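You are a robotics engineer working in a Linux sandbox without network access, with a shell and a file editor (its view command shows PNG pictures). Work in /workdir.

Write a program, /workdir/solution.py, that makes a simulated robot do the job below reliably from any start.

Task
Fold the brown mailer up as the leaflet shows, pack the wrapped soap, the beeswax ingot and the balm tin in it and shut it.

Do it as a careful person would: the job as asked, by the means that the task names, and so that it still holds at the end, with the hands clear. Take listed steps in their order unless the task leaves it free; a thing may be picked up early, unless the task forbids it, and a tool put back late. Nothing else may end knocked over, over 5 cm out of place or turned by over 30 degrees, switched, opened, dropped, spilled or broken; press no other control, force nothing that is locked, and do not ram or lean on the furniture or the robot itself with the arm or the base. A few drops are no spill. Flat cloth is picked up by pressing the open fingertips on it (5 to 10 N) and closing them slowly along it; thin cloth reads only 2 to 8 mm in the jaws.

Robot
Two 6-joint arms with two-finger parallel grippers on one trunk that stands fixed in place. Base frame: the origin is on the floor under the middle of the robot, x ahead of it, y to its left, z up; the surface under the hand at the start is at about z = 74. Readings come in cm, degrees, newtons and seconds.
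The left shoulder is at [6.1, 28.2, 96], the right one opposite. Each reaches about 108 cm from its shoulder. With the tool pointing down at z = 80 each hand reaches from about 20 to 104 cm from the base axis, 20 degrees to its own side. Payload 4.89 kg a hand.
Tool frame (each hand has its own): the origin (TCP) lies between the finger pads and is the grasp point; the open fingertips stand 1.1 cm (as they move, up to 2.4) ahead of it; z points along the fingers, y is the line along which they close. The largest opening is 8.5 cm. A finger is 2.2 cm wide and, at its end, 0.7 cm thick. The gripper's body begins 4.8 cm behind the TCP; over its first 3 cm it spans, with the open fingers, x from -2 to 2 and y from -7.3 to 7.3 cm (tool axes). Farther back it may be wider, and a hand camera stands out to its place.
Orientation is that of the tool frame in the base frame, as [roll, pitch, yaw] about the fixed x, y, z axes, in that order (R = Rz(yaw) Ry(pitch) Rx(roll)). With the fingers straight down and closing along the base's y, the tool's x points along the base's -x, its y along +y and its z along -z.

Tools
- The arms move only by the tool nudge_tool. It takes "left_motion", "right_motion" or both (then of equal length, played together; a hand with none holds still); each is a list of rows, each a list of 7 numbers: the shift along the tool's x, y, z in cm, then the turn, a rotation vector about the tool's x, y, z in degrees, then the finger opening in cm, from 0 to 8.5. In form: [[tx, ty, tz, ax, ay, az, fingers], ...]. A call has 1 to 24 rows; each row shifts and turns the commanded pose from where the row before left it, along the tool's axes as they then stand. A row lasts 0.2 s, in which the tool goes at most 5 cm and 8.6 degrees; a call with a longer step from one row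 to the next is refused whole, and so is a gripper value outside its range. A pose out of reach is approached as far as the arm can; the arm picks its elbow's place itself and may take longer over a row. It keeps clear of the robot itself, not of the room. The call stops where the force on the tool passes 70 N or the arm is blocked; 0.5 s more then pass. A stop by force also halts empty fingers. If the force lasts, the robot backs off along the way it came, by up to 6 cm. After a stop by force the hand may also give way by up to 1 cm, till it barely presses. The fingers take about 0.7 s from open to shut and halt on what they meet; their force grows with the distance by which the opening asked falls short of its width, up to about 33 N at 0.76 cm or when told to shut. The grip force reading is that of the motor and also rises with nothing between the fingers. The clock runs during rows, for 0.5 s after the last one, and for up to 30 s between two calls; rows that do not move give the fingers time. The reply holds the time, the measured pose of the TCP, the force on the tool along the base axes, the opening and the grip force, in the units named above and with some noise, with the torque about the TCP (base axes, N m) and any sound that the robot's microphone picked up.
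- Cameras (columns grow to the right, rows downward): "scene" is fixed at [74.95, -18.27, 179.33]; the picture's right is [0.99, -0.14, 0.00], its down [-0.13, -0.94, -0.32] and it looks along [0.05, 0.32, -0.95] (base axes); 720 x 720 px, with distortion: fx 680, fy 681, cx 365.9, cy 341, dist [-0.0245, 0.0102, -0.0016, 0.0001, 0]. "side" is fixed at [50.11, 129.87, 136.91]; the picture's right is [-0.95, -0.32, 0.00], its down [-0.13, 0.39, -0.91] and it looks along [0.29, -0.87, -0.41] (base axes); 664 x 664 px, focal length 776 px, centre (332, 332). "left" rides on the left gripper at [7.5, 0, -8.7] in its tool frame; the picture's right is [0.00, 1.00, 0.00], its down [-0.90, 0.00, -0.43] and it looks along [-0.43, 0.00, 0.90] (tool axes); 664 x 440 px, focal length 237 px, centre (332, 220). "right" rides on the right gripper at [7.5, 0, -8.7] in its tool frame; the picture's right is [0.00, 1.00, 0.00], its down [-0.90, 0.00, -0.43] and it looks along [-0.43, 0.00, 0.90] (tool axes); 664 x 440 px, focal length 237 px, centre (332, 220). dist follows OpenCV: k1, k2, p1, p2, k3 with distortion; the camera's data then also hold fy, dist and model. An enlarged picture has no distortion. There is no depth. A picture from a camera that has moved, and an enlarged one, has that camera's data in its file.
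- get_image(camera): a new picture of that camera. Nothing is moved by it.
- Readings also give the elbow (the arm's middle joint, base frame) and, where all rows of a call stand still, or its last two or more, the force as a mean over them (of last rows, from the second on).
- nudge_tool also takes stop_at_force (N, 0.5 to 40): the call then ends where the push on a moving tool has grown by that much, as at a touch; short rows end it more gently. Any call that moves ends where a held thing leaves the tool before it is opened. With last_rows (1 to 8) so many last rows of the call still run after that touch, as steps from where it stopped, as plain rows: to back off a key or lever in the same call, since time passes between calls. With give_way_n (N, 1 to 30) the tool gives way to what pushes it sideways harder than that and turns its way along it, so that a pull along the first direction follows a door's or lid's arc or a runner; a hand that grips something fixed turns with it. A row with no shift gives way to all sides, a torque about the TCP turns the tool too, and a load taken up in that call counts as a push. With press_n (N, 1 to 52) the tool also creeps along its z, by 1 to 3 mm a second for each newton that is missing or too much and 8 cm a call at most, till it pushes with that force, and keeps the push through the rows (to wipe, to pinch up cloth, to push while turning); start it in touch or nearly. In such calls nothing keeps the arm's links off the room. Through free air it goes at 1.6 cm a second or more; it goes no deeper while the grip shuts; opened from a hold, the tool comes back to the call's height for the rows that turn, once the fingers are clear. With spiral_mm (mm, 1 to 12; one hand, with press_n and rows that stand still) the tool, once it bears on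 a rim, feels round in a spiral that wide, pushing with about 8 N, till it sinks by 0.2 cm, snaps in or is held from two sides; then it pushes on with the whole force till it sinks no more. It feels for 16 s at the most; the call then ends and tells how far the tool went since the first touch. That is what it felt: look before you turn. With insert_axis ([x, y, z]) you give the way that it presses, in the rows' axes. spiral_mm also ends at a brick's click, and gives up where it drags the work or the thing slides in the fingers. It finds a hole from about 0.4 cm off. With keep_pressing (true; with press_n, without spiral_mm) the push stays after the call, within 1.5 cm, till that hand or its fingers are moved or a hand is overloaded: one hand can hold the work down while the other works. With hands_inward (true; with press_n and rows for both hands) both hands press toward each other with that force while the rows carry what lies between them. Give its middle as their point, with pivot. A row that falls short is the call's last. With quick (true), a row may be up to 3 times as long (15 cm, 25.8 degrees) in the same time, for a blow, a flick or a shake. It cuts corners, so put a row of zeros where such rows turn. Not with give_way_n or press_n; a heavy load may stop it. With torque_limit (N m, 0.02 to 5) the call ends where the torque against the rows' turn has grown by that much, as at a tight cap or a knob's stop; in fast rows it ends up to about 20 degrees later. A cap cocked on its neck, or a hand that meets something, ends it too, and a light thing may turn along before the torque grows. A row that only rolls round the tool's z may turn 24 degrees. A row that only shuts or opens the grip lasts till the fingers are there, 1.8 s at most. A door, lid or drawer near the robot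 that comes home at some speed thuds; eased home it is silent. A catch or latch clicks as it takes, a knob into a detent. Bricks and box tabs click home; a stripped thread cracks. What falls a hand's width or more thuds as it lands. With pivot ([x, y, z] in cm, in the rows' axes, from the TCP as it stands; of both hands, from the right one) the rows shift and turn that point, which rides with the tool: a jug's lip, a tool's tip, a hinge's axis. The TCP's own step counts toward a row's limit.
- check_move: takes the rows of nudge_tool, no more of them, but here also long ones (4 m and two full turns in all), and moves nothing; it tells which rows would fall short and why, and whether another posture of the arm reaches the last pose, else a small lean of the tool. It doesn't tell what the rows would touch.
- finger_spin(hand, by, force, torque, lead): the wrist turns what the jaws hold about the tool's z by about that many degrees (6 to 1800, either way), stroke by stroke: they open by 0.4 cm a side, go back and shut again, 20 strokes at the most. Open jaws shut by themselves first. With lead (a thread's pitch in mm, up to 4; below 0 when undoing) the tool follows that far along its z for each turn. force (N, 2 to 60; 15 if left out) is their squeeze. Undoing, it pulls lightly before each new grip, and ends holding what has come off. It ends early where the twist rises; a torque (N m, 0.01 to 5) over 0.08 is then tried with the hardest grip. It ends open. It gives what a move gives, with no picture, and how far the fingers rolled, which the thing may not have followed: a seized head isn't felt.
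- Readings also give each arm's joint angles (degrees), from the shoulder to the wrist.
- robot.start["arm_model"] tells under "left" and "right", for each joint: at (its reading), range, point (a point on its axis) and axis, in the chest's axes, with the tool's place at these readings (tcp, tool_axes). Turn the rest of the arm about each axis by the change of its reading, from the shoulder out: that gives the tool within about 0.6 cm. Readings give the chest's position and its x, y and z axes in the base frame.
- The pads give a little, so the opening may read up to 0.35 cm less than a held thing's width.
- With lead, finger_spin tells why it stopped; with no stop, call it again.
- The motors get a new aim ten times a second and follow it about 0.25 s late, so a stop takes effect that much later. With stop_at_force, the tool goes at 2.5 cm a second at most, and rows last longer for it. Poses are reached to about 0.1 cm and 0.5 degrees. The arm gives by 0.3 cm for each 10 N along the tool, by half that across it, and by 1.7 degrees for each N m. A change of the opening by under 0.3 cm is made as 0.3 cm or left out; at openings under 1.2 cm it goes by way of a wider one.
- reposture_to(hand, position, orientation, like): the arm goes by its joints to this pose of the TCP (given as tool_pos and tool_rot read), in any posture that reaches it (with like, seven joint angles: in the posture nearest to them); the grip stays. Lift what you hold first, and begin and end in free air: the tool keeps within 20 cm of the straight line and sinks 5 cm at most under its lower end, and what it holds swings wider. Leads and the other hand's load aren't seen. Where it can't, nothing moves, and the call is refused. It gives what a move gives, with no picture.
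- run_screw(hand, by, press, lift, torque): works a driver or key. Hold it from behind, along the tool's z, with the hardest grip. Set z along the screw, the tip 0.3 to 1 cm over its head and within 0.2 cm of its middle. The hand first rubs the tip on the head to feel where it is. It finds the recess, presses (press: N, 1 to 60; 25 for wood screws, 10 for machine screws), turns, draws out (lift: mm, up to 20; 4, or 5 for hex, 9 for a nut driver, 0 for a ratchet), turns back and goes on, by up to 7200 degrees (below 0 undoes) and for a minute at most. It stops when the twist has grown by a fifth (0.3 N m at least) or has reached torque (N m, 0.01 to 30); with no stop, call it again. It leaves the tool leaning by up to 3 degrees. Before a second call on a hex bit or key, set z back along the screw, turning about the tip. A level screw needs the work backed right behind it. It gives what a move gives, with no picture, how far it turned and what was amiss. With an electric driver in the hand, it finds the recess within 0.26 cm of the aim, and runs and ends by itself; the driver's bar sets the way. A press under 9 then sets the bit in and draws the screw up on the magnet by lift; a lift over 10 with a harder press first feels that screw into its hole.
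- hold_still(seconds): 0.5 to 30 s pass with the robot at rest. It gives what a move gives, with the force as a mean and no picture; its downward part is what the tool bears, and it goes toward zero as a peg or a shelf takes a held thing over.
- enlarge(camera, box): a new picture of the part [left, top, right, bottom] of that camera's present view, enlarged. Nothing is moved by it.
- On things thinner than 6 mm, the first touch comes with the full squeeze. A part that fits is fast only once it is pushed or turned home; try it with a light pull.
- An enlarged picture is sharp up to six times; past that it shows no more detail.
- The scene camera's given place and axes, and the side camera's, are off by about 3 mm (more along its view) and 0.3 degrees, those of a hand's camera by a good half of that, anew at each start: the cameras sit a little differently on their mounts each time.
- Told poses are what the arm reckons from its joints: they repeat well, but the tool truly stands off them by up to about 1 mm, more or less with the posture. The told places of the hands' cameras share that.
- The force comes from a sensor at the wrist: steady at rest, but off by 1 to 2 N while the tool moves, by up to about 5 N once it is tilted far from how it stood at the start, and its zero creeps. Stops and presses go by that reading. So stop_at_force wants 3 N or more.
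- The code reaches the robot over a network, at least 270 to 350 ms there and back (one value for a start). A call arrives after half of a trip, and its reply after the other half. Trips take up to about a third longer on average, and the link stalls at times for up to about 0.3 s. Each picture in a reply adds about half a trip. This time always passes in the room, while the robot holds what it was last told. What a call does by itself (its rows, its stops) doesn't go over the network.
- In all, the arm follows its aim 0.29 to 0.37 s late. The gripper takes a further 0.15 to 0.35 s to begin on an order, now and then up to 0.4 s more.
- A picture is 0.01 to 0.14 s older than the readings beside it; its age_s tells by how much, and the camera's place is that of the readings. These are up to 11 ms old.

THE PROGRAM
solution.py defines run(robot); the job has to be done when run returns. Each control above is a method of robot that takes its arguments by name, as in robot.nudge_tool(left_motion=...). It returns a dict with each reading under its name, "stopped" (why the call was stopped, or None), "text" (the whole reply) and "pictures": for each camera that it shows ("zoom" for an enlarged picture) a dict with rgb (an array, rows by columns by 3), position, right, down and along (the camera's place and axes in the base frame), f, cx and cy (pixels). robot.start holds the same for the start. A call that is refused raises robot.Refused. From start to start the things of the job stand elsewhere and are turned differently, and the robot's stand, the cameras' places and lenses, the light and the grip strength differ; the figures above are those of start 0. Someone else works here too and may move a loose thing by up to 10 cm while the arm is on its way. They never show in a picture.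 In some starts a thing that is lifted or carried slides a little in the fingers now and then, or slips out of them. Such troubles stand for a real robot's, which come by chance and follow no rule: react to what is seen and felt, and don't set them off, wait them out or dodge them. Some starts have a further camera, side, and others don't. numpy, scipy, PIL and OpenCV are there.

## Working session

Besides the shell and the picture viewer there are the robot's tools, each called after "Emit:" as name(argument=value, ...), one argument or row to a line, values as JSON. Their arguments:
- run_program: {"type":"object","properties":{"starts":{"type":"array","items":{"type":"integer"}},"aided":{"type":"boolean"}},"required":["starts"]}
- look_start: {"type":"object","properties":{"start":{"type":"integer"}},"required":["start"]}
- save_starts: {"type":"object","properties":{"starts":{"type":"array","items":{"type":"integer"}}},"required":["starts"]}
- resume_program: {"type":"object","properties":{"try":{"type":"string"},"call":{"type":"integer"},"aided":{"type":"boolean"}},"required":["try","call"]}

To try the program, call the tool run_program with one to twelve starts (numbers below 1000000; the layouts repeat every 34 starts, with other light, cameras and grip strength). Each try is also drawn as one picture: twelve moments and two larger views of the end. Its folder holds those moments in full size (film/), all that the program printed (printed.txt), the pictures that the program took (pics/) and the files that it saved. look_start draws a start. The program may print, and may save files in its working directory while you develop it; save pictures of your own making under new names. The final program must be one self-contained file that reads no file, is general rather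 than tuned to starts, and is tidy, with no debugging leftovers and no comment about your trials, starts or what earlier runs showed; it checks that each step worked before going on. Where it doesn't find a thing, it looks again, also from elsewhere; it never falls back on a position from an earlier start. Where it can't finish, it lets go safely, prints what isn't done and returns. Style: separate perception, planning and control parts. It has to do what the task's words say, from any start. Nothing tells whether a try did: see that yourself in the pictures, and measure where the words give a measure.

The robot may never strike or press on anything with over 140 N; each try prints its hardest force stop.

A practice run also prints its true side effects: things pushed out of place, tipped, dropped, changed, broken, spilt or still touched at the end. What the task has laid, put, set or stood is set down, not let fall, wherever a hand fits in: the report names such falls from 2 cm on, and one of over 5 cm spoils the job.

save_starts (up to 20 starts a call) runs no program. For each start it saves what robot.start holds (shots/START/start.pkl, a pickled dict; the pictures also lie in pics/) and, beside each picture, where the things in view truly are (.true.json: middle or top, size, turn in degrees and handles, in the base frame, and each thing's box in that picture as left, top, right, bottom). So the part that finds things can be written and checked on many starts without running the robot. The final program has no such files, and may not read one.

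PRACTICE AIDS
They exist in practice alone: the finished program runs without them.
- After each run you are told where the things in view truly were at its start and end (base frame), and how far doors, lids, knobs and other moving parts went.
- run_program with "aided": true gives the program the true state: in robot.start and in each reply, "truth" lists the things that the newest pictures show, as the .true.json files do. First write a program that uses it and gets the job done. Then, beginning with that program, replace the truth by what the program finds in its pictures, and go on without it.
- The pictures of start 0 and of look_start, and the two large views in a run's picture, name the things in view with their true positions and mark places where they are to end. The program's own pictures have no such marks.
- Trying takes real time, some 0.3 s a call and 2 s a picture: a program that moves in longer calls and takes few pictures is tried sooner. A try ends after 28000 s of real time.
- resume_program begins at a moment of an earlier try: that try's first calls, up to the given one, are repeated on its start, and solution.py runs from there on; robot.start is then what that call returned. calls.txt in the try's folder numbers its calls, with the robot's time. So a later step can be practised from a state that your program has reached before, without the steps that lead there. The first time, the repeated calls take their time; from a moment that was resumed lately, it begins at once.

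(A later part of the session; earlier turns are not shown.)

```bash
        """A diagonal across which both hands can cage the blank, or 0."""
        box = self.eyes.box
        for way in (1, -1) if wrap(box.yaw - self.station.yaw) < -25 else (-1, 1):
            poses = {s: [box.pose(caging(s, way, 1.2, z)) for z in (6, 0)] for s in SIDES}
            if off_board(self.eyes.board, tip_of(poses[RIGHT][1])) > 1.8 and all(
                    self.arms.reaches(s, [shifted(pose, (1.5, 0, 0)) for pose in poses[s]]) for s in SIDES):
                return way
        return 0

    def carry_blank(self, way):
        """Set a finger on the table in each of two opposite corners of the blank, and slide it between them."""
        self.go({s: [caging(s, way, 1.2, 6)] for s in SIDES})
        self.confirm()
        self.go({s: [caging(s, way, 1.2, z) for z in (6, 1.5)] for s in SIDES})
        self.go({s: [caging(s, way, clear, -0.25) for clear in (1.2, 1.2, 0.2, 0.2)] for s in SIDES}, speed=0.7)
        route = carry_route(self.eyes.box, self.station, self.eyes.board, way)
        self.arms.move({s: [frame.pose(caging(s, way, 0.2, -0.25)) for frame in route] for s in SIDES}, speed=1.0, turn=3)
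        self.eyes.box = self.station
        self.go({s: [caging(s, way, 1.0, -0.1), caging(s, way, 1.0, 4), caging(s, way, 4, 14)] for s in SIDES}, speed=2.5)

    def drag(self, goal):
        """Press on the floor and move the hand; the mailer follows it part of the way."""
        self.arms.move({RIGHT: [self.station.pose(standing_by(RIGHT))]})
        self.hold_floor(LEFT, 0, 1, self.eyes.box.R.T @ DOWNWARD, OPEN, 14)
        pressing, self.eyes.box = self.at(LEFT), goal
        self.go({LEFT: [pressing]}, speed=1.0, turn=3)
        self.lift(LEFT, 14)

    def slide(self, s):
        self.pinch_wall(s)
        self.eyes.box = self.station
        self.go({s: [squeezing(holding_wall(s))]}, speed=1.0, turn=3)
        self.free_wall(s)

    # ------------------------------------------------------- folding the tray

    def raise_back(self):
        """Tip the blank's far end up, slip a finger under the flap, and swing the back wall over by its lid."""
        self.go({RIGHT: self.over(RIGHT, seesaw(1.2), 8), LEFT: self.over(LEFT, under_flap(-12, 1.5), 8)})
        self.go({RIGHT: [seesaw(-1.3)] * 2}, speed=0.4)
        self.go({LEFT: [under_flap(-7.0, 1.5)]}, speed=1.5)
        self.go({RIGHT: [seesaw(1)]}, speed=0.4)
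        self.press(RIGHT, standing_at(2, 0.8, CARD, leaning(-90, 15), OPEN), 3, 28)
        self.go({LEFT: [raising_back(a) for a in [*sweep(4, 75, 6), *sweep(69, 25, 7)]]})
        self.press(RIGHT, standing_at(20, 1.1, CARD, leaning(0, 15, -V), 7), 3, 35)
        self.confirm(*wall_outcomes("back"))
        if not self.eyes.folds["back"]:
            raise Failure("the finger did not get under the flap")
        self.go({LEFT: [raising_back(a) for a in sweep(25, 143, 4)]})
        self.arms.wait(self.SET_TIME)
        self.go({LEFT: [raising_back(a) for a in sweep(143, 76, 4)]})
        self.go({LEFT: [shifted(self.at(LEFT), (-14, 2, 0))], RIGHT: [raised(self.at(RIGHT), 8)]})

    def raise_front(self):
        self.hold_floor(LEFT, -4.5, 1, leaning(180, 45), 0, 28)
        finger = partial(raising_front, box_y=self.eyes.box.origin[1])
        self.go({RIGHT: [tip_at((20, -12, 10), leaning(-20, 35)), *(shifted(finger(-14), (0, -2.6, z)) for z in (7, 0))]})
        self.go({RIGHT: [finger(a) for a in sweep(-14, 147, 7)]})
        self.arms.wait(self.SET_TIME)
        self.go({RIGHT: [finger(a) for a in sweep(147, 75, 7)]})
        self.go({RIGHT: [shifted(finger(75), by) for by in ((2, -3, 3), (12, -3, 12))],
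                 LEFT: [raised(self.at(LEFT), 3), tip_at((-20, -2, 12), leaning(180, 30))]})

    def turn_ears(self, s):
        self.hold_floor(-s, -s * 2, 0, leaning(-90, 8), OPEN, 35)
        for ear, way in (("front ear", -1), ("back ear", 1)):
            finger = partial(turning_ear, s, ear)
            self.go({s: [shifted(finger(-14), by) for by in ((s * 7, way, 3), (s * 3, way / 2, 0.5), (0, 0, 0))]})
            self.go({s: [finger(a) for a in sweep(-14, 150, 10)]})
            self.arms.wait(self.SET_TIME - 1)
            self.go({s: [finger(a) for a in sweep(150, 70, 12)] + [shifted(finger(70), (s * 8, 0, 3))]})
        self.lift(-s, 12)

    def build_side(self, s, first):
        if self.eyes.folds.get(("top", s)):
            raise Failure("the side wall has sprung open")
        self.hold_floor(-s, -s * (3.5 if first else 3.0), 0, diagonal(-s), 7 if first else 6, 45 if first else 40)
        self.lift_strip(s)
        self.roll_strip(s, first)
        self.lock_tabs(s)

    def lift_strip(self, s):
        """Break the outer wall's crease from under the overhang, so that the strip stays up by itself."""
        finger = partial(lifting, s, edge=edge_at(self.eyes.desk, self.eyes.box, s * 23))
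        self.go({s: self.over(s, shifted(finger(-4), (s * 3.5, -0.5, 0)), 6) + [finger(-4)]})
        self.go({s: [finger(a) for a in sweep(-4, 90, 6)]})
        self.go({s: [finger(a) for a in sweep(90, 42, 8)] + [shifted(finger(42), (s * 3, 0, 0))]})
        self.confirm({("outer", s): 42}, {("outer", s): 0})
        if not self.eyes.folds["outer", s]:
            raise Failure("the finger did not get under the side strip")

    def roll_strip(self, s, first):
        """Roll the strip over the ears. On the first side, the other hand keeps the far ears down meanwhile."""
        self.go({s: [shifted(rolling(s, -60), (s * 2, 0, 0))] + [rolling(s, b) for b in sweep(-60, 63, 5)]})
        self.lift(-s, 10)
        if first:
            self.go({-s: [tip_at((-s * 16, -4, 12), leaning(180, 30), OPEN), shifted(on_ears(-s, 10, OPEN), (-s * 6, -2, 0)),
                          on_ears(-s, 9, OPEN), on_ears(-s, 7.8, OPEN)]})
        else:
            self.go({-s: [tip_at((-s * 18, -4, 13), leaning(-90, 10), 5)]})
        self.confirm(half_rolled(s, first))
        if first:
            self.go({-s: [on_ears(-s, z, gap) for z, gap in ((6.9, 8.5), (6.6, 7.5), (6.25, 6.5), (5.95, 5.6))]}, speed=0.15)
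        self.go({s: [rolling(s, b) for b in sweep(63, 150, 4)]})

    def lock_tabs(self, s):
        """Squeeze the inner wall onto the outer one, and push it down till its tabs sit in their slots."""
        self.go({s: [astride(s, 1.8, 2.2, -0.6)] * 3 + [squeezing(astride(s, 1.8, 0.9))] * 4})
        for _ in range(4):
            if self.arms.gap(s) > 1.1:
                self.go({s: [squeezing(astride(s, 1.8, 0.9, tilt=t)) for t in (4, 8, 10, 10, 5, 0, -4, -6, -3, 0)]})
        width = self.arms.gap(s)
        if not 0.5 < width <= 1.1:
            raise Failure("the side wall does not close up")
        for gap, force in ((width - 0.04, 30), (width + 0.15, 55)):
            self.go({s: [astride(s, 1.5, gap)] * 3})
            self.go({s: [astride(s, 1.0 - force / self.STIFFNESS, gap)] * 2}, speed=0.3)
        other = self.at(-s)
        self.go({s: [astride(s, 1.6, gap), astride(s, 1.6, 4), astride(s, 1.6, 4), shifted(astride(s, 9, 4), (0, -3, 0)),
                     tip_at((s * 20, -6, 14), leaning(-90, 10), 4)],
                 -s: [other] * 3 + [shifted(other, (0, 0, 2)), shifted(other, (-s * 8, 0, 4))]})

    # ---------------------------------------------------------------- packing

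    def pack(self, good, aside):
        """Fetch a good till it is seen lying in the tray: by a side wall if `aside`, else in the middle."""
        point = self.eyes.board.origin
        for attempt in range(8):
            spot = self.seek(good, point)
            if is_stowed(good, spot, self.eyes.box, aside):
                self.free_side = LEFT if self.eyes.box.to_local(spot.origin)[0] > 0 else RIGHT
                self.go({RIGHT: [standing_by(RIGHT)]})
                return
            if not self.attempt(partial(self.fetch, good, spot, self.free_side if aside else 0, attempt)):
                self.inspect()
                self.settle()
            point = tip_of(self.arms.commanded[RIGHT])
        raise Failure(f"the {good.name} does not come to lie in the tray")

    def seek(self, good, likely):
        """Look for a good at the likely point first, then on the board, in the tray and around the board."""
        eyes = self.eyes
        board = eyes.board.origin
        for point in (likely, board, eyes.box.origin, *(board + (x, y, 0) for x, y in ((-14, 6), (14, 6), (0, -14)))):
            boxed = over_floor(eyes.box, point)
            past_wing = [packing(23, -3, 14, OPEN)] if boxed != (tip_of(self.at(RIGHT))[0] < 12) else []
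            self.go({RIGHT: [raised(self.at(RIGHT), 13), *past_wing, overlooking(eyes.box, point)]})
            for look in (partial(eyes.view, "right"), partial(eyes.close_up, point)):
                if spot := eyes.find_good(good, look(), *((eyes.box.origin, 9, 0.5) if boxed else (point, 20, 0.2))):
                    return spot
        raise Failure(f"the {good.name} is not to be seen")

    def fetch(self, good, spot, side, attempt):
        """Take a good and lay it in the tray; this ends early if the good has moved or slips."""
        if not self.pick(good, spot, attempt):
            return
        u, v = side * 2.2, 1.4 if good is TIN else 0.35
        if not over_floor(self.eyes.box, spot.origin):
            for path in ([(23, -2, 5)], [(19, -2, 9), (u, -1, 9)]):
                if self.holds_load():
                    self.go({RIGHT: [carrying(good, *point) for point in path]}, speed=3)
            if self.holds_load():
                self.confirm()
        if self.holds_load():
            self.go({RIGHT: [carrying(good, u, v, min(7.5, lowest(self.at(RIGHT))))]}, speed=3)
        if self.holds_load() and self.set_down(u, v) and side:
            self.push_aside(good, side, v)
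        self.load = None

    def pick(self, good, spot, attempt):
        """Feel down astride a good, see that it is still there, and lift it. False if it was not."""
        arms, eyes, wide = self.arms, self.eyes, good.width + 2.4
        for R in grip_axes(good, spot, eyes.box, attempt):
            if arms.reaches(RIGHT, [grasping(spot, R, z, wide) for z in (5, 0)]):
                break
        else:
            raise Failure(f"the {good.name} is out of reach")
        arms.move({RIGHT: [shifted(grasping(spot, R, 11, wide), (-4, 0, 0)), grasping(spot, R, 5, wide)]})
        seen = eyes.find_good(good, eyes.view("right"), spot.origin, 4, 0.5)
        if not seen or not seen.near(spot, 1.5, 10, good.period):
            return False
        arms.move({RIGHT: [grasping(seen, R, 4.5, wide)]})
        arms.move({RIGHT: [grasping(seen, R, -1.2, wide)]}, speed=0.3, stop_at_force=4)
        ground = lowest(arms.commanded[RIGHT]) - seen.origin[2]
        still = eyes.fit_good(good, eyes.view("right"), place_of(seen), 0.55)
        if ground > 1.2 or not still or not still.near(seen, 1.0, 10, good.period):
            return False
        grip = grasping(seen, R, ground + 0.25, good.width)
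        arms.move({RIGHT: [grip._replace(gap=wide)] + [squeezing(grip)] * 2})
        self.load = good
        if not self.holds_load():
            self.load = None
            arms.move({RIGHT: [grip._replace(gap=wide)] * 3})
            return False
        arms.move({RIGHT: [shifted(squeezing(grip), UP * 3.6)]}, speed=1.5)
        return True

    def holds_load(self):
        return self.load is not None and abs(self.arms.gap(RIGHT) - self.load.width) < 0.45

    def set_down(self, u, v):
        """Lower the load till it bears on something, and let it go. True if it was set on the floor."""
        good = self.load
        for _ in range(2):
            if lowest(self.at(RIGHT)) > 1.4:
                self.go({RIGHT: [carrying(good, u, v, -0.6)]}, speed=0.3, stop_at_force=4)
        down, held = self.at(RIGHT), self.holds_load()
        height, gap = lowest(down), good.width + 0.8
        if held and height > 4.5:
            raise Failure(f"the {good.name} is caught on something")
        self.load = None
        self.go({RIGHT: [shifted(down, UP * 0.05, gap)] * 2 + [packing(u, v, height + 2.7, gap)]}, speed=1.5)
        return held and height < 1.4

    def push_aside(self, good, s, v):
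        """The hand has no room beside a wall, so a good set down near the middle is pushed there with a fingertip."""
        start, end = s * (0.8 - good.width / 2), s * (7.4 - good.width - PAD_THICKNESS)
        self.go({RIGHT: [packing(start, v, 3.4)] * 4 + [packing(start, v, 0.6)]}, speed=1.5)
        self.go({RIGHT: [packing(end, v, 0.6)] * 2}, speed=0.4)
        self.go({RIGHT: [packing(end - s * 0.6, v, 0.8), packing(end - s * 1.0, v, 3)]}, speed=1.5)

    # ---------------------------------------------------------------- closing

    def fold_wing(self, s):
        self.hold_wall(-s)
        hand = partial(folding_wing, s)
        self.go({s: [shifted(hand(0), (s * 9, -4, 1)), shifted(hand(-20), (s * 7, 0, 0)), hand(-20)]})
        self.go({s: [hand(a) for a in [*sweep(-20, 45, 7), *sweep(51, 152, 6)]]})
        self.arms.wait(self.SET_TIME)
        self.go({s: [hand(a) for a in sweep(152, 76, 7)] + [shifted(hand(76), (s * 7, 0, 2))]})
        self.free_wall(-s)

    def fold_flap(self):
        self.hold_wall(RIGHT)
        start = self.eyes.angles["flap"]
        self.go({LEFT: [shifted(self.at(LEFT), (0, 8, 12)), shifted(folding_flap(start, 3, 7), (-5, 0, 0)),
                        folding_flap(start, 3, 6), folding_flap(start, 3)] + [folding_flap(start)] * 3})
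        if self.arms.gap(LEFT) < 0.12:
            raise Failure("the flap is not in the fingers")
        self.go({LEFT: [folding_flap(a) for a in sweep(start, 95, 5)]})
        self.arms.wait(self.SET_TIME)
        self.go({LEFT: [folding_flap(a) for a in sweep(95, 55, 5)] + [folding_flap(55, 3)] * 3 + [folding_flap(55, 3, 7)]})
        self.free_wall(RIGHT)

    def shut(self):
        """Lead the flap down inside the front wall, then push the lid home."""
        stop = backstop()
        self.go({RIGHT: [shifted(stop, by) for by in ((15, -6, 6), (12, 1, 4), (4, 1, 0), (0, 1, 0), (0, 0, 0))]})
        self.confirm()
        start = self.eyes.angles["lid"], self.eyes.angles["flap"]
        course = [start] + [q for q in ((15, 75), (33, 98), (48, 114), (60, 118), (68, 112)) if q[0] > start[0]]
        self.go({LEFT: [shifted(tucking(*start, 5), (-4, -3, 0)), tucking(*start, 3), tucking(*start, 0.3)]})
        self.go({LEFT: [tucking(*q) for a, b in zip(course, course[1:]) for q in np.linspace(a, b, 7)]})
        self.confirm(LID_OUTCOMES[1])
        self.go({LEFT: [shutting(69)]}, speed=0.4)
        self.go({LEFT: [shutting(a) for a in sweep(69, 97, 3)]}, speed=0.25, stop_at_force=12)
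        self.arms.wait(self.SET_TIME)
        self.go({LEFT: [shutting(min(90, 88), 2), shifted(shutting(90, 10), (-18, 0, 0))],
                 RIGHT: [shifted(self.at(RIGHT), by) for by in ((1, 1.5, 0), (14, 0, 10))]})


def run(robot):
    job = Job(robot)
    steps = job.steps()
    for index, (_, step) in enumerate(steps):
        try:
            step()
        except (Failure, robot.Refused) as trouble:
            print(f"Giving up: {trouble}. Not done:", "; ".join(what for what, _ in steps[index:]))
            try:
                job.let_go()
            except (Failure, robot.Refused) as further:
                print("The hands could not be drawn clear:", further)
            return
    print("The mailer is folded, packed and shut.")
E
sed -i 's/\[shutting(min(90, 88), 2), shifted/[shifted(self.at(LEFT), UP * 2), shifted/' src/f_job.py
cat > src/x_dev.py <<'E'


# ---- development only ----
import sys,pickle,copy,traceback
np.set_printoptions(precision=2, suppress=True, linewidth=200)
_LOG=open('log.txt','w')
def log(*a): print(*a,file=_LOG,flush=True)
_print=print
def print(*a): _print(*a); log('PRINT',*a)
TRUE={'front wall':'front','back wall':'back','lid':'lid','tuck flap':'flap'}
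for _s in SIDES:
    for _k,_n in (('front ear','front ear'),('back ear','back ear'),('outer wall','outer'),('wall top','top'),('inner wall','inner'),('lid wing','wing')): TRUE[HAND[_s]+' '+_k]=(_n,_s)
def short(k): return k if isinstance(k,str) else 'LR'[k[1]>0]+k[0].replace('front ','f').replace('back ','b')
def where():
    f=sys._getframe(); o=[]
    while f:
        if isinstance(f.f_locals.get('self'),Job) and f.f_code.co_name not in('go','lift','attempt','fold','<genexpr>'): o.append(f.f_code.co_name)
        f=f.f_back
    return '<'.join(o[:2])
class Spy:
    def __init__(s,r):
        s._r=r; s.start=r.start; s.Refused=r.Refused; s.n=0; s.T={}; s.fresh={}; s.note(r.start); s.job=None; s.npics=0; s.looks=[]; s.pics=[]; s.states={}
    def note(s,r):
        if r.get('truth'):
            s.fresh.update({t['name']:t for t in r['truth']}); s.T.update(s.fresh)
    def angles(s): return {TRUE[k[13:]]:t['now'] for k,t in s.fresh.items() if k[13:] in TRUE and 'now' in t}
    def __getattr__(s,name):
        def call(**kw):
            r=getattr(s._r,name)(**kw); s.n+=1; s.note(r)
            o=f'[{s.n}] {where()}'
            if name in ('get_image','enlarge'):
                s.pics.append((kw['camera'],s.npics,{k:v for k,v in list(r['pictures'].values())[0].items() if k!='rgb'},r.get(kw['camera']+'_finger_gap'))); s.npics+=1
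                return r
            elif name in ('nudge_tool','hold_still'):
                st=r['stopped'] or ''
                o+=f" t={r['clock']} {'TOUCH' if 'as much as was asked' in st else 'LEFT-TOOL' if 'held thing left' in st else st}"
                f=s.job.eyes.box or Frame(0,0,0,0)
                for h in ('left','right'):
                    F=np.array(r[h+'_contact_force'])
                    if h+'_motion' in kw or np.linalg.norm(F)>6:
                        R=Rotation.from_euler('xyz',r[h+'_tool_rot'],degrees=True).as_matrix(); g=r[h+'_finger_gap']
                        o+=f" | {h[0]} {f.to_local(tip_of(Pose(np.array(r[h+'_tool_pos']),R,g)))} F{np.round(F@f.R).astype(int)} g{g} p{r[h+'_joint angles'][0]:.0f}"
                ex=[l for l in r['text'].split('\n') if not l.startswith(('left_','right_','clock','chest','stopped')) and 'joints allow' not in l]
                if ex and name=='nudge_tool': o+=' '+str(ex)
            else: o+=' '+name+' '+r['text'][:100]
            log(o)
            return r
        return call
    def true_frame(s):
        m=s.fresh.get('brown mailer'); ref={'':(0,0),' front wall':(0,-6.4),' back wall':(0,6.4),' left outer wall':(-10.32,0),' right outer wall':(10.32,0)}
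        if not m: return None
        A=[];Q=[]
        for k,v in ref.items():
            t=s.fresh.get('brown mailer'+k)
            if t: A.append(v); Q.append((t.get('pivot') or t['centre'])[:2])
        yaw=m['yaw']; c=complex(*m['centre'][:2])
        if len(A)>=3:
            A=np.array(A)@[1,1j]; Q=np.array(Q)@[1,1j]; y2=np.degrees(np.angle(((Q-Q.mean())*np.conj(A-A.mean())).sum()))
            yaw=yaw+np.clip(wrap(y2-yaw),-0.5,0.5); c=Q.mean()-np.exp(1j*np.radians(yaw))*A.mean()
        return Frame(c.real,c.imag,74.0,yaw)
    def state(s):
        j=s.job; e=j.eyes; fr=lambda f:f and (*map(float,f.origin),float(f.yaw))
        return dict(table=float(e.table),mounts={k:list(map(float,v)) for k,v in e.mounts.items()},desk=fr(e.desk),board=fr(e.board),box=fr(e.box),folds=dict(e.folds),angles={k:round(float(v),1) for k,v in e.angles.items()},station=fr(j.station),free_side=j.free_side)
    def record(s,kind,before,**more):
        t=s.true_frame()
        s.looks.append(dict(kind=kind,n=s.n,tag=where(),pics=s.pics,before=before,after=s.state(),frame=t and (*t.origin,t.yaw),angles=s.angles(),truth=dict(s.fresh),**more))
        s.pics=[]; s.fresh={}; pickle.dump(s.looks,open('looks.pkl','wb'))
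SPY=None; TRACE=[]
def traced(fn,get):
    def g(*a,**k):
        r=fn(*a,**k); TRACE.append(get(r)); return r
    return g
search=traced(search,lambda r:f's{r[1]:.2f}'); share=traced(share,lambda r:f'={r:.2f}'); follow=traced(follow,lambda r:f'{(r.support-.4).sum():.0f}')
def watched(name):
    fn=getattr(Eyes,name); depth=[0]
    def g(e,*a):
        if sys._getframe(1).f_code.co_name=='find_good': return fn(e,*a)
        TRACE.clear(); before=SPY.state(); r=fn(e,*a); o=f'[{SPY.n}] LOOK {where()} {name} '+' '.join(TRACE)
        if name in('find_good','fit_good'):
            t=SPY.fresh.get(a[0].name); o+=f" {a[0].name} {a[1].camera} -> {r and place_of(r)} box {r and e.box.to_local(r.origin)}"
            if t and r: o+=f" err {r.origin[:2]-t['centre'][:2]} {wrap(r.yaw+90-t['yaw'],a[0].period):.0f}"
            elif t: o+=f" true {t['centre']} {t['yaw']}"
            SPY.record(name,before,good=a[0].name,args=a[2:])
        else:
            t=SPY.true_frame(); A=SPY.angles(); o+=f' -> {r} {place_of(e.box)}'
            if t: o+=f' err {t.to_local(e.box.origin)[:2]} {wrap(e.box.yaw-t.yaw):.1f}'
            if name=='watch':
                keys=[k for k in (a[0][0] if a[0] else {}) if any(c.get(k)!=a[0][0][k] for c in a[0]) or len(a[0])==1]
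                o+=' '+' '.join(f"{short(k)}={e.folds.get(k)}:{e.angles.get(k,0):.0f}"+(f'({A[k]:.0f})' if k in A else '') for k in keys)
            else: o+=f' desk {place_of(e.desk)} board {place_of(e.board)} table {e.table:.2f}'
            SPY.record(name,before,outcomes=a[0] if name=='watch' else None)
        log(o); return r
    setattr(Eyes,name,g)
for _n in ('find_layout','calibrate','watch','find_good','fit_good'): watched(_n)
_init,_steps,_run=Job.__init__,Job.steps,run
RESUME=None
def _new_init(j,robot):
    _init(j,robot); SPY.job=j
    if RESUME:
        e=j.eyes; S=RESUME['state']; e.table=S['table']; e.mounts={k:np.array(v) for k,v in S['mounts'].items()}; e.folds=S['folds']; e.angles=S['angles']
        e.desk,e.board,e.box,j.station=(Frame(*S[k]) for k in('desk','board','box','station')); j.free_side=S['free_side']; e.overview=e.view('scene')
def _new_steps(j):
    def mark(i,w,f):
        def g():
            log(f'STEP {i} {w} after call {SPY.n}'); SPY.states[i]=(SPY.n,SPY.state()); pickle.dump(SPY.states,open('states.pkl','wb')); f()
        return w,g
    st=_steps(j)
    if 'dev_steps' in globals(): st=dev_steps(j,st)
    st=[mark(i,w,f) for i,(w,f) in enumerate(st)]
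    return st[RESUME['step']:RESUME['end']] if RESUME else st
Job.__init__,Job.steps=_new_init,_new_steps
def run(robot):
    global SPY
    SPY=Spy(robot)
    try: _run(SPY)
    except Exception as e:
        log(traceback.format_exc()); print('CRASH',repr(e))
E
cat > mk <<'E'
#!/bin/bash
# ./mk final | ./mk dev [extra.py ...]
cd /workdir/src; F="a_geom.py d_see.py c_plan.py b_ctrl.py f_job.py"
if [ "$1" = dev ]; then shift; F="$F x_dev.py $@"; fi
cat $F > ../solution.py; cd ..; python3 -m py_compile solution.py && rm -rf __pycache__; wc -l solution.py
E
rm src/y_steps.py src/e30.py src/z_run.py; ./mk dev
cat > dry.py <<'E'
"""dry run: IK on every commanded row"""
import sys,os
exec(open('/workdir/clr.py').read())
for f in ('d_see','c_plan','b_ctrl','f_job'): exec(open(f'/workdir/src/{f}.py').read())
def where():
    f=sys._getframe(); o=[]
    while f:
        if isinstance(f.f_locals.get('self'),Job) and f.f_code.co_name not in('go','lift','attempt','fold','<genexpr>'): o.append(f.f_code.co_name)
        f=f.f_back
    return '<'.join(o[:2])
class Fake:
    def __init__(s):
        s.q={k:ARM[k].at.copy() for k in SIDES}; s.pose={k:Pose(*ARM[k].fk(s.q[k])[:2],8.5) for k in SIDES}; s.held={}; s.start=s.read(); s.rec=[]; s.rows=0; s.calls=0
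    def read(s,stopped=None):
        r={'stopped':stopped,'text':''}
        for k in SIDES:
            p=s.pose[k]; r[HAND[k]+'_tool_pos']=p.p; r[HAND[k]+'_tool_rot']=Rotation.from_matrix(p.R).as_euler('xyz',degrees=True); r[HAND[k]+'_finger_gap']=max(p.gap,s.held.get(k,0.9))
        return r
    def hold_still(s,seconds): s.rows+=5*seconds; return s.read()
    def check_move(s,**kw):
        k=LEFT if 'left_motion' in kw else RIGHT; p=s.pose[k]; q=s.q[k]
        for r in list(kw.values())[0]:
            n=Pose(p.p+p.R@r[:3],p.R@Rotation.from_rotvec(r[3:6],degrees=True).as_matrix(),r[6])
            for t in np.linspace(0,1,8)[1:]: b=blend(p,n,t); q,e=ARM[k].ik(b.p,b.R,q)
            p=n
            if e>0.1 or abs(q[2])<12: return {'text':'fall short'}
        return {'text':'ok'}
    def nudge_tool(s,**kw):
        n=len(kw.get('left_motion') or kw['right_motion']); s.rows+=n; s.calls+=1; tag=where()
        for i in range(n):
            for k in SIDES:
                if HAND[k]+'_motion' in kw:
                    r=kw[HAND[k]+'_motion'][i]; p=s.pose[k]
                    assert np.linalg.norm(r[:3])<=5 and np.linalg.norm(r[3:6])<=8.6,(tag,r)
                    s.pose[k]=p=Pose(p.p+p.R@r[:3],p.R@Rotation.from_rotvec(r[3:6],degrees=True).as_matrix(),r[6])
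                    s.q[k],e=ARM[k].ik(p.p,p.R,s.q[k]); s.rec.append((tag,k,s.q[k].copy(),e,s.gap() if i%3==0 else 99,p,s.job.eyes.box,dict(s.job.eyes.folds)))
                    if 'stop_at_force' in kw and lowest(p)<{'feel_table':74,'pick':74.9,'set_down':74.6}.get(tag.split('<')[0],0)+.05: return s.read('as much as was asked')
        return s.read()
    def caps(s,k):
        x,R,P,A=ARM[k].fk(s.q[k]); z=R[:,2]; n=unit(P[4]-P[3]); c=x-z*24.2; t=unit(c-P[4])
        return [(x-z*12,c-z*3,4.6),(c,P[4]-t*3,4.6),(P[4],P[3]-n*3,4.6),(P[3],P[2],4.8),(P[2]-n*3,P[2]+n*15,6.5),(P[2]+n*13.1,P[1],6.5)]
    def gap(s):
        return min(np.linalg.norm(np.linspace(a,b,10)[:,None]-np.linspace(c,d,10)[None],axis=-1).min()-r-q for a,b,r in s.caps(LEFT) for c,d,q in s.caps(RIGHT))
import glob,json,pickle
def truth(n):
    T={}
    for f in glob.glob(f'/workdir/shots/{n}/pics/*.true.json'):
        j=json.load(open(f)); j=j if isinstance(j,list) else j.get('things',j)
        for t in j: T[t['name']]=t
    return T
class FakeEyes(Eyes):
    def view(s,c): return None
    def close_up(s,p): return None
    def find_layout(s,c):
        T=s.T; s.desk=Frame(57,0,74,-90); m=T['brown mailer']; s.box=Frame(*m['centre'][:2],74,m['yaw']); return True
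    def calibrate(s,v): s.box=Frame(*s.box.origin[:2],s.table,s.box.yaw); s.desk=Frame(57,0,s.table,-90); return True
    def watch(s,o):
        s.folds={**s.folds,**(o[0] if o else {})}; s.angles={k:s.folds.get(k,0) for k in PANELS}; return True
    def find_good(s,g,v,p,*a):
        s.robot.held[RIGHT]=g.width
        if over_floor(s.box,p): s.robot.held={}; return Frame(*s.box.to_world(({SOAP.name:-5.5,TIN.name:5.4}.get(g.name,0),.3,.3)),s.box.yaw)
        return s.goods[g.name]
    def fit_good(s,g,v,p,c): return s.goods[g.name]
LAY=json.load(open('/workdir/layouts.json'))
def setup(n):
    r=Fake(); j=Job(r); r.job=j; j.eyes=e=FakeEyes(r); e.T=T=truth(n)
    have=[g for g in (TIN,INGOT,SOAP) if g.name in T]; off={TIN.name:1,INGOT.name:0,SOAP.name:-1}
    b=T.get('order board') or T[INGOT.name]; e.board=Frame(*b['centre'][:2],74,T[have[-1].name]['yaw'])
    if len(have)==3: e.goods={g.name:Frame(*T[g.name]['centre'][:2],74.9,T[g.name]['yaw']-90) for g in have}
    else:
        g=[g for g in have if g is not INGOT][0]; d=(np.r_[T[g.name]['centre'][:2],74]-e.board.origin)*off[g.name]
        e.goods={k:Frame(*(e.board.origin+d*o+UP*.9),e.board.yaw-90) for k,o in off.items()}
    return r,j
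def summary(r):
    from itertools import groupby
    for tag,g in groupby(r.rec,lambda t:t[0]):
        g=list(g)
        for k in SIDES:
            Q=np.array([t[2] for t in g if t[1]==k])
            if not len(Q): continue
            e=max(t[3] for t in g if t[1]==k); gap=min(t[4] for t in g)
            bad=[]
            if Q[:,0].max()>47: bad.append(f'pan {Q[:,0].max():.1f}')
            if np.abs(Q[:,2]).max()>148: bad.append(f'elbow {np.abs(Q[:,2]).max():.0f}')
            if Q[:,3].max()>265: bad.append(f'q4 {Q[:,3].max():.0f}')
            if np.abs(Q[:,5]).max()>165: bad.append(f'roll {np.abs(Q[:,5]).max():.0f}')
            if np.abs(np.sin(np.radians(Q[:,4]))).min()<0.25: bad.append('wrist sing')
            if e>0.1: bad.append(f'err {e:.1f}')
            if gap<3: bad.append(f'arms {gap:.1f}')
            if bad: print('  ',tag,HAND[k],bad)
def dry(n,only=None):
    r,j=setup(n)
    for i,(w,f) in enumerate(j.steps()):
        if only is None or i in only:
            try: f()
            except Failure as e: print('   FAIL',w,e)
        if i==0: y0=j.station.origin[1]
    print('layout',n,'y0',y0,'rows',r.rows,'calls',r.calls); summary(r); return r
if __name__=='__main__':
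    for n in map(int,sys.argv[1:]): dry(n)
E
time python3 dry.py 29 16 12
```

```text
1556 solution.py
layout 29 y0 31.5 rows 2223 calls 183
   raise_back right ['pan 47.5']
   press<raise_back right ['pan 47.5']
   raise_front right ['pan 47.4']
layout 16 y0 22.0 rows 2186 calls 183
   turn_ears left ['elbow 148']
layout 12 y0 24.5 rows 2269 calls 190
real	0m10.820s
user	0m10.667s
sys	0m0.112s
```

```bash
cd /workdir; ls; wc -l src/*.py; cat mk; cat lg
```

```text
clr.py
dev
dry.py
geo.py
kin.py
lay.py
layouts.json
lg
lk.py
mk
mont.py
ortho.py
pics
pt.py
runs
sh.py
shots
solution.py
src
start0
  320 src/a_geom.py
   94 src/b_ctrl.py
  250 src/c_plan.py
  322 src/d_see.py
  453 src/f_job.py
  117 src/x_dev.py
 1556 total
#!/bin/bash
# ./mk final | ./mk dev [extra.py ...]
cd /workdir/src; F="a_geom.py d_see.py c_plan.py b_ctrl.py f_job.py"
if [ "$1" = dev ]; then shift; F="$F x_dev.py $@"; fi
cat $F > ../solution.py; cd ..; python3 -m py_compile solution.py && rm -rf __pycache__; wc -l solution.py
#!/bin/bash
for r in /workdir/runs/$1*; do echo $r; find $r -name log.txt | xargs tail -n ${2:-+1} | sed 's/ rt=[0-9.]*//; s/brown mailer //g; s/  */ /g' | cut -c1-${3:-220}; done
```

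```bash
cd /workdir; cat src/a_geom.py src/b_ctrl.py
```

```text
"""Folds the brown mailer as its leaflet shows, packs the three goods in it and shuts it.

The blank is brought to the table's front edge, so that fingers can get under its panels. Each crease is
bent past its angle and held there, because card springs back. A model of the mailer is fitted to the
pictures to follow it and to check every fold.
"""
import re
from collections import namedtuple
from functools import partial

import cv2
import numpy as np
from scipy import ndimage
from scipy.spatial.distance import cdist
from scipy.spatial.transform import Rotation

# ============================================================================
# Geometry (cm, degrees)
# ============================================================================
# Box frame: origin on the table under the middle of the mailer's floor,
# u to the right, v toward the lid, z up.

U, V, UP = np.eye(3)
LEFT, RIGHT = -1, 1
HAND = {LEFT: "left", RIGHT: "right"}
SIDES = (LEFT, RIGHT)

Pose = namedtuple("Pose", "p R gap")


def sin(deg):
    return np.sin(np.radians(deg))


def cos(deg):
    return np.cos(np.radians(deg))


def unit(vec):
    vec = np.asarray(vec, float)
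    return vec / np.linalg.norm(vec)


def wrap(deg, period=360):
    return (deg + period / 2) % period - period / 2


def rot(axis, deg):
    x, y, z = unit(axis)
    K = np.array([[0, -z, y], [z, 0, -x], [-y, x, 0]])
    return np.eye(3) + sin(deg) * K + (1 - cos(deg)) * K @ K


def turn_between(R0, R1):
    """Rotation vector in degrees, in the axes of R0, that leads to R1."""
    return Rotation.from_matrix(R0.T @ R1).as_rotvec(degrees=True)


DOWNWARD = np.diag([-1.0, 1.0, -1.0])  # tool axes of a hand that points down, its camera toward the robot


def lean_and_roll(R):
    """A hand's turn from DOWNWARD: a lean (a rotation vector) after a roll about its own axis, in radians."""
    axis = np.cross(-UP, R[:, 2])
    lean = axis / max(np.linalg.norm(axis), 1e-9) * np.arccos(np.clip(-R[2, 2], -1, 1))
    rolled = (Rotation.from_rotvec(lean).as_matrix() @ DOWNWARD).T @ R
    return np.append(lean, np.arctan2(rolled[1, 0], rolled[0, 0]))


def blend(a, b, share):
    """A pose between two in the base frame; the hand rolls the way that keeps the wrist off its stop."""
    turn = (1 - share) * lean_and_roll(a.R) + share * lean_and_roll(b.R)
    R = Rotation.from_rotvec(turn[:3]).as_matrix() @ DOWNWARD @ rot(UP, np.degrees(turn[3]))
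    return Pose(a.p + share * (b.p - a.p), R, a.gap + share * (b.gap - a.gap))


def angle_between(a, b):
    """An upper bound on how far the hand turns, in degrees, as it blends from one pose to the other."""
    change = lean_and_roll(b.R) - lean_and_roll(a.R)
    return np.degrees(np.linalg.norm(change[:3]) + abs(change[3]))


def shifted(pose, by, gap=None):
    return Pose(pose.p + np.asarray(by, float), pose.R, pose.gap if gap is None else gap)


def squeezing(pose):
    return pose._replace(gap=0)


def sweep(start, end, step):
    return np.linspace(start, end, 1 + max(1, int(np.ceil(abs(end - start) / step))))


def grid(xs, ys, step):
    return np.stack(np.meshgrid(sweep(*xs, step), sweep(*ys, step)), -1).reshape(-1, 2)


def at_height(points, z=0.0):
    return np.column_stack([points, np.full(len(points), z)])


class Frame:
    """A place and a turn about the vertical."""

    def __init__(self, x, y, z, yaw):
        self.origin, self.yaw, self.R = np.array([x, y, z], float), yaw, rot(UP, yaw)

    def to_world(self, points):
        return np.asarray(points, float) @ self.R.T + self.origin

    def to_local(self, points):
        return (np.asarray(points, float) - self.origin) @ self.R

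    def pose(self, local):
        return Pose(self.to_world(local.p), self.R @ local.R, local.gap)

    def local_pose(self, pose):
        return Pose(self.to_local(pose.p), self.R.T @ pose.R, pose.gap)

    def near(self, other, distance, angle, period=360):
        return (np.linalg.norm((self.origin - other.origin)[:2]) < distance
                and abs(wrap(self.yaw - other.yaw, period)) < angle)


def inside(polygon, points):
    """Which of the 2-D points lie in the polygon."""
    x, y = points[:, :1], points[:, 1:2]
    (x0, y0), (x1, y1) = polygon.T, np.roll(polygon, -1, 0).T
    crossing = ((y0 > y) != (y1 > y)) & (x < x0 + (y - y0) * (x1 - x0) / np.where(y1 == y0, 1, y1 - y0))
    return crossing.sum(1) % 2 == 1


def along_outline(corners, spacing, closed=True):
    corners = np.asarray(corners, float)
    ends = np.roll(corners, -1, 0) if closed else corners[1:]
    return np.vstack([np.linspace(a, b, 2 + int(np.linalg.norm(b - a) / spacing)) for a, b in zip(corners, ends)])


# ---------------------------------------------------------------- the mailer

CARD = 0.3
Panel = namedtuple("Panel", "parent hinge axis outline")


def _both_halves(right_half):
    return list(right_half) + [(-u, v) for u, v in reversed(right_half)]


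def _mailer_panels():
    notch = [(1.05, -13.2), (0.9, -12.6), (0.5, -12.17)]
    ear = [(10, 6.6), (15.5, 6.6), (15.88, 6.95), (15.88, 11.35), (13.3, 12.78), (10, 12.93)]
    wing = [(9.2, 13.45), (10.4, 13.73), (11.55, 14.33), (12.66, 15.35), (13.9, 16.9), (15, 18.55), (15, 22.87), (9.2, 24.97)]
    tab = [(24.33, 2.3), (24.55, 2.4), (24.55, 4.4), (24.33, 4.5), (24.33, 5.85)]
    inner = [(17.81, -6.1)] + [(u, -v) for u, v in reversed(tab)] + tab + [(17.81, 6.1)]
    flap = [(8.7, 25.64), (8.7, 29.8), (8.15, 31.1), (6.8, 31.83)]
    table = {
        "floor": (None, (0, 0), U, _both_halves([(10.32, -6.4), (10.32, 6.4)])),
        "front": ("floor", (0, -6.4), -U, _both_halves([(10, -6.4), (10, -13.2)] + notch)),
        "back": ("floor", (0, 6.4), U, _both_halves([(10, 6.4), (10, 13.2)])),
        "lid": ("back", (0, 13.2), U, _both_halves([(9.2, 13.2), (9.2, 25.64)])),
        "flap": ("lid", (0, 25.64), U, _both_halves(flap)),
    }
    for s in SIDES:
        for name, parent, hinge_u, outline in (
                ("front ear", "front", 10, [(u, -v) for u, v in ear]),
                ("back ear", "back", 10, ear),
                ("outer", "floor", 10.32, [(10.32, -6.45), (17.13, -6.45), (17.13, 6.45), (10.32, 6.45)]),
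                ("top", ("outer", s), 17.13, [(17.13, -6.1), (17.81, -6.1), (17.81, 6.1), (17.13, 6.1)]),
                ("inner", ("top", s), 17.81, inner),
                ("wing", "lid", 9.2, wing)):
            table[name, s] = (parent, (s * hinge_u, 0), -s * V, [(s * u, v) for u, v in outline])
    return {name: Panel(parent, np.array([*hinge, CARD / 2]), axis, np.array(outline, float))
            for name, (parent, hinge, axis, outline) in table.items()}


PANELS = _mailer_panels()


def panel_motion(name, angles):
    """(R, t) that carries points of the flat blank to where the folded panel has them."""
    panel = PANELS[name]
    if panel.parent is None:
        return np.eye(3), np.zeros(3)
    R, t = panel_motion(panel.parent, angles)
    fold = rot(panel.axis, angles.get(name, 0))
    return R @ fold, t + R @ (panel.hinge - fold @ panel.hinge)


def panel_point(name, angles, u, v, z=CARD / 2):
    R, t = panel_motion(name, angles)
    return R @ [u, v, z] + t


def side_folds(s, ears, outer=0, top=0, inner=0):
    return {("front ear", s): ears, ("back ear", s): ears, ("outer", s): outer, ("top", s): top, ("inner", s): inner}


TRAY = {"front": 89, "back": 89, **side_folds(LEFT, 90, 90, 90, 90), **side_folds(RIGHT, 90, 90, 90, 90)}


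def _blank_points():
    spots = grid((-25, 25), (-14, 32), 2)
    return at_height(np.vstack([part for panel in PANELS.values()
                                for part in (along_outline(panel.outline, 1), spots[inside(panel.outline, spots)])]))


BLANK = _blank_points()


# ----------------------------------------------------------- the other things

def rectangle(width, length):
    return np.array([(width, length), (-width, length), (-width, -length), (width, -length)]) / 2


def circle(diameter):
    return np.array([(cos(a), sin(a)) for a in range(0, 360, 15)]) * diameter / 2


# The outline has its length along v. It is drawn up from `bottom` to `top`, the part that has the thing's colour.
# `period` is the turn after which it looks the same.
Thing = namedtuple("Thing", "name outline width bottom top period")
SOAP = Thing("wrapped soap", rectangle(4.8, 7.4), 4.8, 0, 1.9, 180)
INGOT = Thing("beeswax ingot", rectangle(3.2, 8.0), 3.2, 0, 1.6, 180)
TIN = Thing("balm tin", circle(4.9), 5.0, 1.15, 1.6, 15)
BOARD = Thing("order board", rectangle(13, 26), 13, 0, 0.9, 180)
TABLE_RIM = Thing("table", rectangle(80, 6) + (-22, 3), 80, -0.01, 0, 360)
ROUGH_TABLE_HEIGHT = 74.0


def off_board(board, points):
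    """How far outside the board's outline the points lie; below 0 inside."""
    beyond = np.abs(board.to_local(points)[..., :2]) - BOARD.outline[0]
    return np.linalg.norm(np.maximum(beyond, 0), axis=-1) + np.minimum(beyond.max(-1), 0)


def over_floor(box, point):
    return inside(PANELS["floor"].outline, box.to_local(point)[None])[0]


# --------------------------------------------------------------- the gripper

OPEN = 8.5
PAD_HALF_WIDTH, PAD_THICKNESS, PAD_LENGTH = 1.1, 0.6, 3.7


def tip_reach(gap):
    """How far the fingertips stand ahead of the TCP; they swing forward as they close."""
    return np.sqrt(5.749 ** 2 - (gap / 2 - 0.57) ** 2) - 3.3


def finger_points(gap):
    """Points on the edges of both pads, in tool axes, from midway between the fingertips."""
    edges = [np.linspace((x, s * y, 0), (x, s * y, -PAD_LENGTH), 38)
             for s in SIDES for x in (-PAD_HALF_WIDTH, PAD_HALF_WIDTH) for y in (gap / 2, gap / 2 + PAD_THICKNESS)]
    return np.vstack(edges)


def leaning(azimuth=0, tilt=0, closing=-U):
    """Tool axes, in the box frame, of a hand whose wrist leans by tilt toward the azimuth (0 is +u).

    The fingers close as nearly along `closing` as they can: -U puts the camera on the -v side,
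    -V on the +u side and V on the -u side.
    """
    z = -np.array([sin(tilt) * cos(azimuth), sin(tilt) * sin(azimuth), cos(tilt)])
    y = unit(closing - z * (closing @ z))
    return np.column_stack([np.cross(y, z), y, z])


def tip_at(point, R, gap=0.0):
    return Pose(np.asarray(point, float) - R[:, 2] * tip_reach(gap), R, gap)


def tip_of(pose):
    return pose.p + pose.R[:, 2] * tip_reach(pose.gap)


def raised(pose, height):
    """The pose, lifted if need be till its fingertips are at that height."""
    return shifted(pose, UP * max(0, height - tip_of(pose)[2]))


def lowest(pose):
    return tip_of(pose)[2] + (finger_points(pose.gap) @ pose.R[2]).min()


def standing_at(u, v, z, R, gap=0.0):
    """Pose with the fingertips over (u, v) and their lowest corner at height z."""
    return tip_at([u, v, z - (finger_points(gap) @ R[2]).min()], R, gap)


def against(name, angles, u, v, R, gap=0.0, clear=0.0, face=-1, finger=0):
    """Pose whose fingers touch a panel's outer (face -1) or inner (+1) side, the tips by its point (u, v).

    With `finger` (the sign of its y in tool axes), that finger alone does so.
    """
    Rp, t = panel_motion(name, angles)
    offset = V * finger * gap / 2
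    points = finger_points(gap)
    points = (points[points[:, 1] * finger >= 0] - offset) @ (Rp.T @ R).T + [u, v, 0]
    over = points[inside(PANELS[name].outline, points), 2]
    height = -over.max() - clear if face < 0 else CARD - over.min() + clear
    return tip_at(Rp @ [u, v, height] + t - R @ offset, R, gap)


def from_side(side, azimuth, tilt):
    """Tool axes of a hand that leans out to its own side, and toward +v by the azimuth; its camera is in front."""
    return leaning(90 - side * (90 - azimuth), tilt, -np.array([cos(azimuth), side * sin(azimuth), 0]))


def gripping(name, angles, u, v, away, camera, gap=0.0):
    """Pose whose fingertips pinch a panel at its point (u, v).

    `away` points from there to the wrist and `camera` to the camera's side, both as on the flat blank.
    """
    z = -unit(away)
    x = unit(camera - z * (camera @ z))
    Rp, t = panel_motion(name, angles)
    return tip_at(Rp @ [u, v, CARD / 2] + t, Rp @ np.column_stack([x, np.cross(z, x), z]), gap)


# ============================================================================
# Control
# ============================================================================

class Failure(Exception):
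    """A step could not be done."""


class Arms:
    """Moves both hands through absolute poses, keeping account of what was commanded."""

    MAX_ROWS = 24
    TOUCH, GRIP_EMPTY = "as much as was asked", "held thing left the tool"

    def __init__(self, robot):
        self.robot, self.reading = robot, robot.start
        self.commanded = {s: self.measured(s)._replace(gap=float(np.clip(self.gap(s), 0, OPEN))) for s in SIDES}

    def gap(self, side):
        return self.reading[HAND[side] + "_finger_gap"]

    def measured(self, side):
        R = Rotation.from_euler("xyz", self.reading[HAND[side] + "_tool_rot"], degrees=True).as_matrix()
        return Pose(np.array(self.reading[HAND[side] + "_tool_pos"], float), R, self.gap(side))

    def wait(self, seconds):
        self.reading = self.robot.hold_still(seconds=seconds)

    def reaches(self, side, poses):
        rows = self._rows([self.commanded[side], *poses])
        return "fall short" not in self.robot.check_move(**{HAND[side] + "_motion": rows})["text"]

    def move(self, paths, speed=4.5, turn=8.0, **options):
        """Play the paths ({side: poses}) together, at up to `speed` cm and `turn` degrees a row.

        True if a touch that was asked for ended them.
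        """
        steps, restarts = self._steps(paths, speed, turn), 0
        while steps:
            stopped = self._play(steps[:self.MAX_ROWS], options)
            if not stopped:
                steps = steps[self.MAX_ROWS:]
            elif self.TOUCH in stopped:
                return True
            elif self.GRIP_EMPTY in stopped and restarts < 6:
                # Fingers that were pressed apart on the card spring together as they lift: go on from here.
                row = int(re.search(r"row (\d+)", stopped).group(1))
                rest = steps[min(row, len(steps)) - 1:]
                steps, restarts = self._steps({s: [step[s] for step in rest] for s in paths}, speed, turn), restarts + 1
            else:
                raise Failure("the arm was stopped: " + stopped)
        return False

    def _steps(self, paths, speed, turn):
        steps, now = [], {s: self.commanded[s] for s in paths}
        for i in range(max(map(len, paths.values()))):
            goal = {s: path[min(i, len(path) - 1)] for s, path in paths.items()}
            need = max(max(np.linalg.norm(goal[s].p - now[s].p) / speed,
                           angle_between(now[s], goal[s]) / turn) for s in paths)
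            count = max(1, int(np.ceil(need - 1e-6)))
            steps += [{s: blend(now[s], goal[s], k / count) for s in paths} for k in range(1, count + 1)]
            now = goal
        return steps

    def _play(self, steps, options):
        tracks = {s: [self.commanded[s]] + [step[s] for step in steps] for s in steps[0]}
        rows = {HAND[s] + "_motion": self._rows(track) for s, track in tracks.items()}
        self.reading = self.robot.nudge_tool(**rows, **options)
        stopped = self.reading["stopped"]
        for s, track in tracks.items():
            if not stopped:
                self.commanded[s] = track[-1]
            elif self.TOUCH in stopped:
                self.commanded[s] = self._nearest(track, self.measured(s).p)
            else:
                self.commanded[s] = self.measured(s)._replace(gap=track[0].gap)
        if "out of reach" in self.reading["text"]:
            raise Failure("a pose was out of reach")
        return stopped

    @staticmethod
    def _rows(track):
        return [np.hstack([a.R.T @ (b.p - a.p), turn_between(a.R, b.R), np.clip(b.gap, 0, OPEN)]).tolist()
                for a, b in zip(track, track[1:])]

    @staticmethod
    def _nearest(track, point):
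        options = []
        for a, b in zip(track, track[1:]):
            step = b.p - a.p
            options.append(blend(a, b, np.clip((point - a.p) @ step / (step @ step + 1e-12), 0, 1)))
        return min(options, key=lambda pose: np.linalg.norm(pose.p - point))
```

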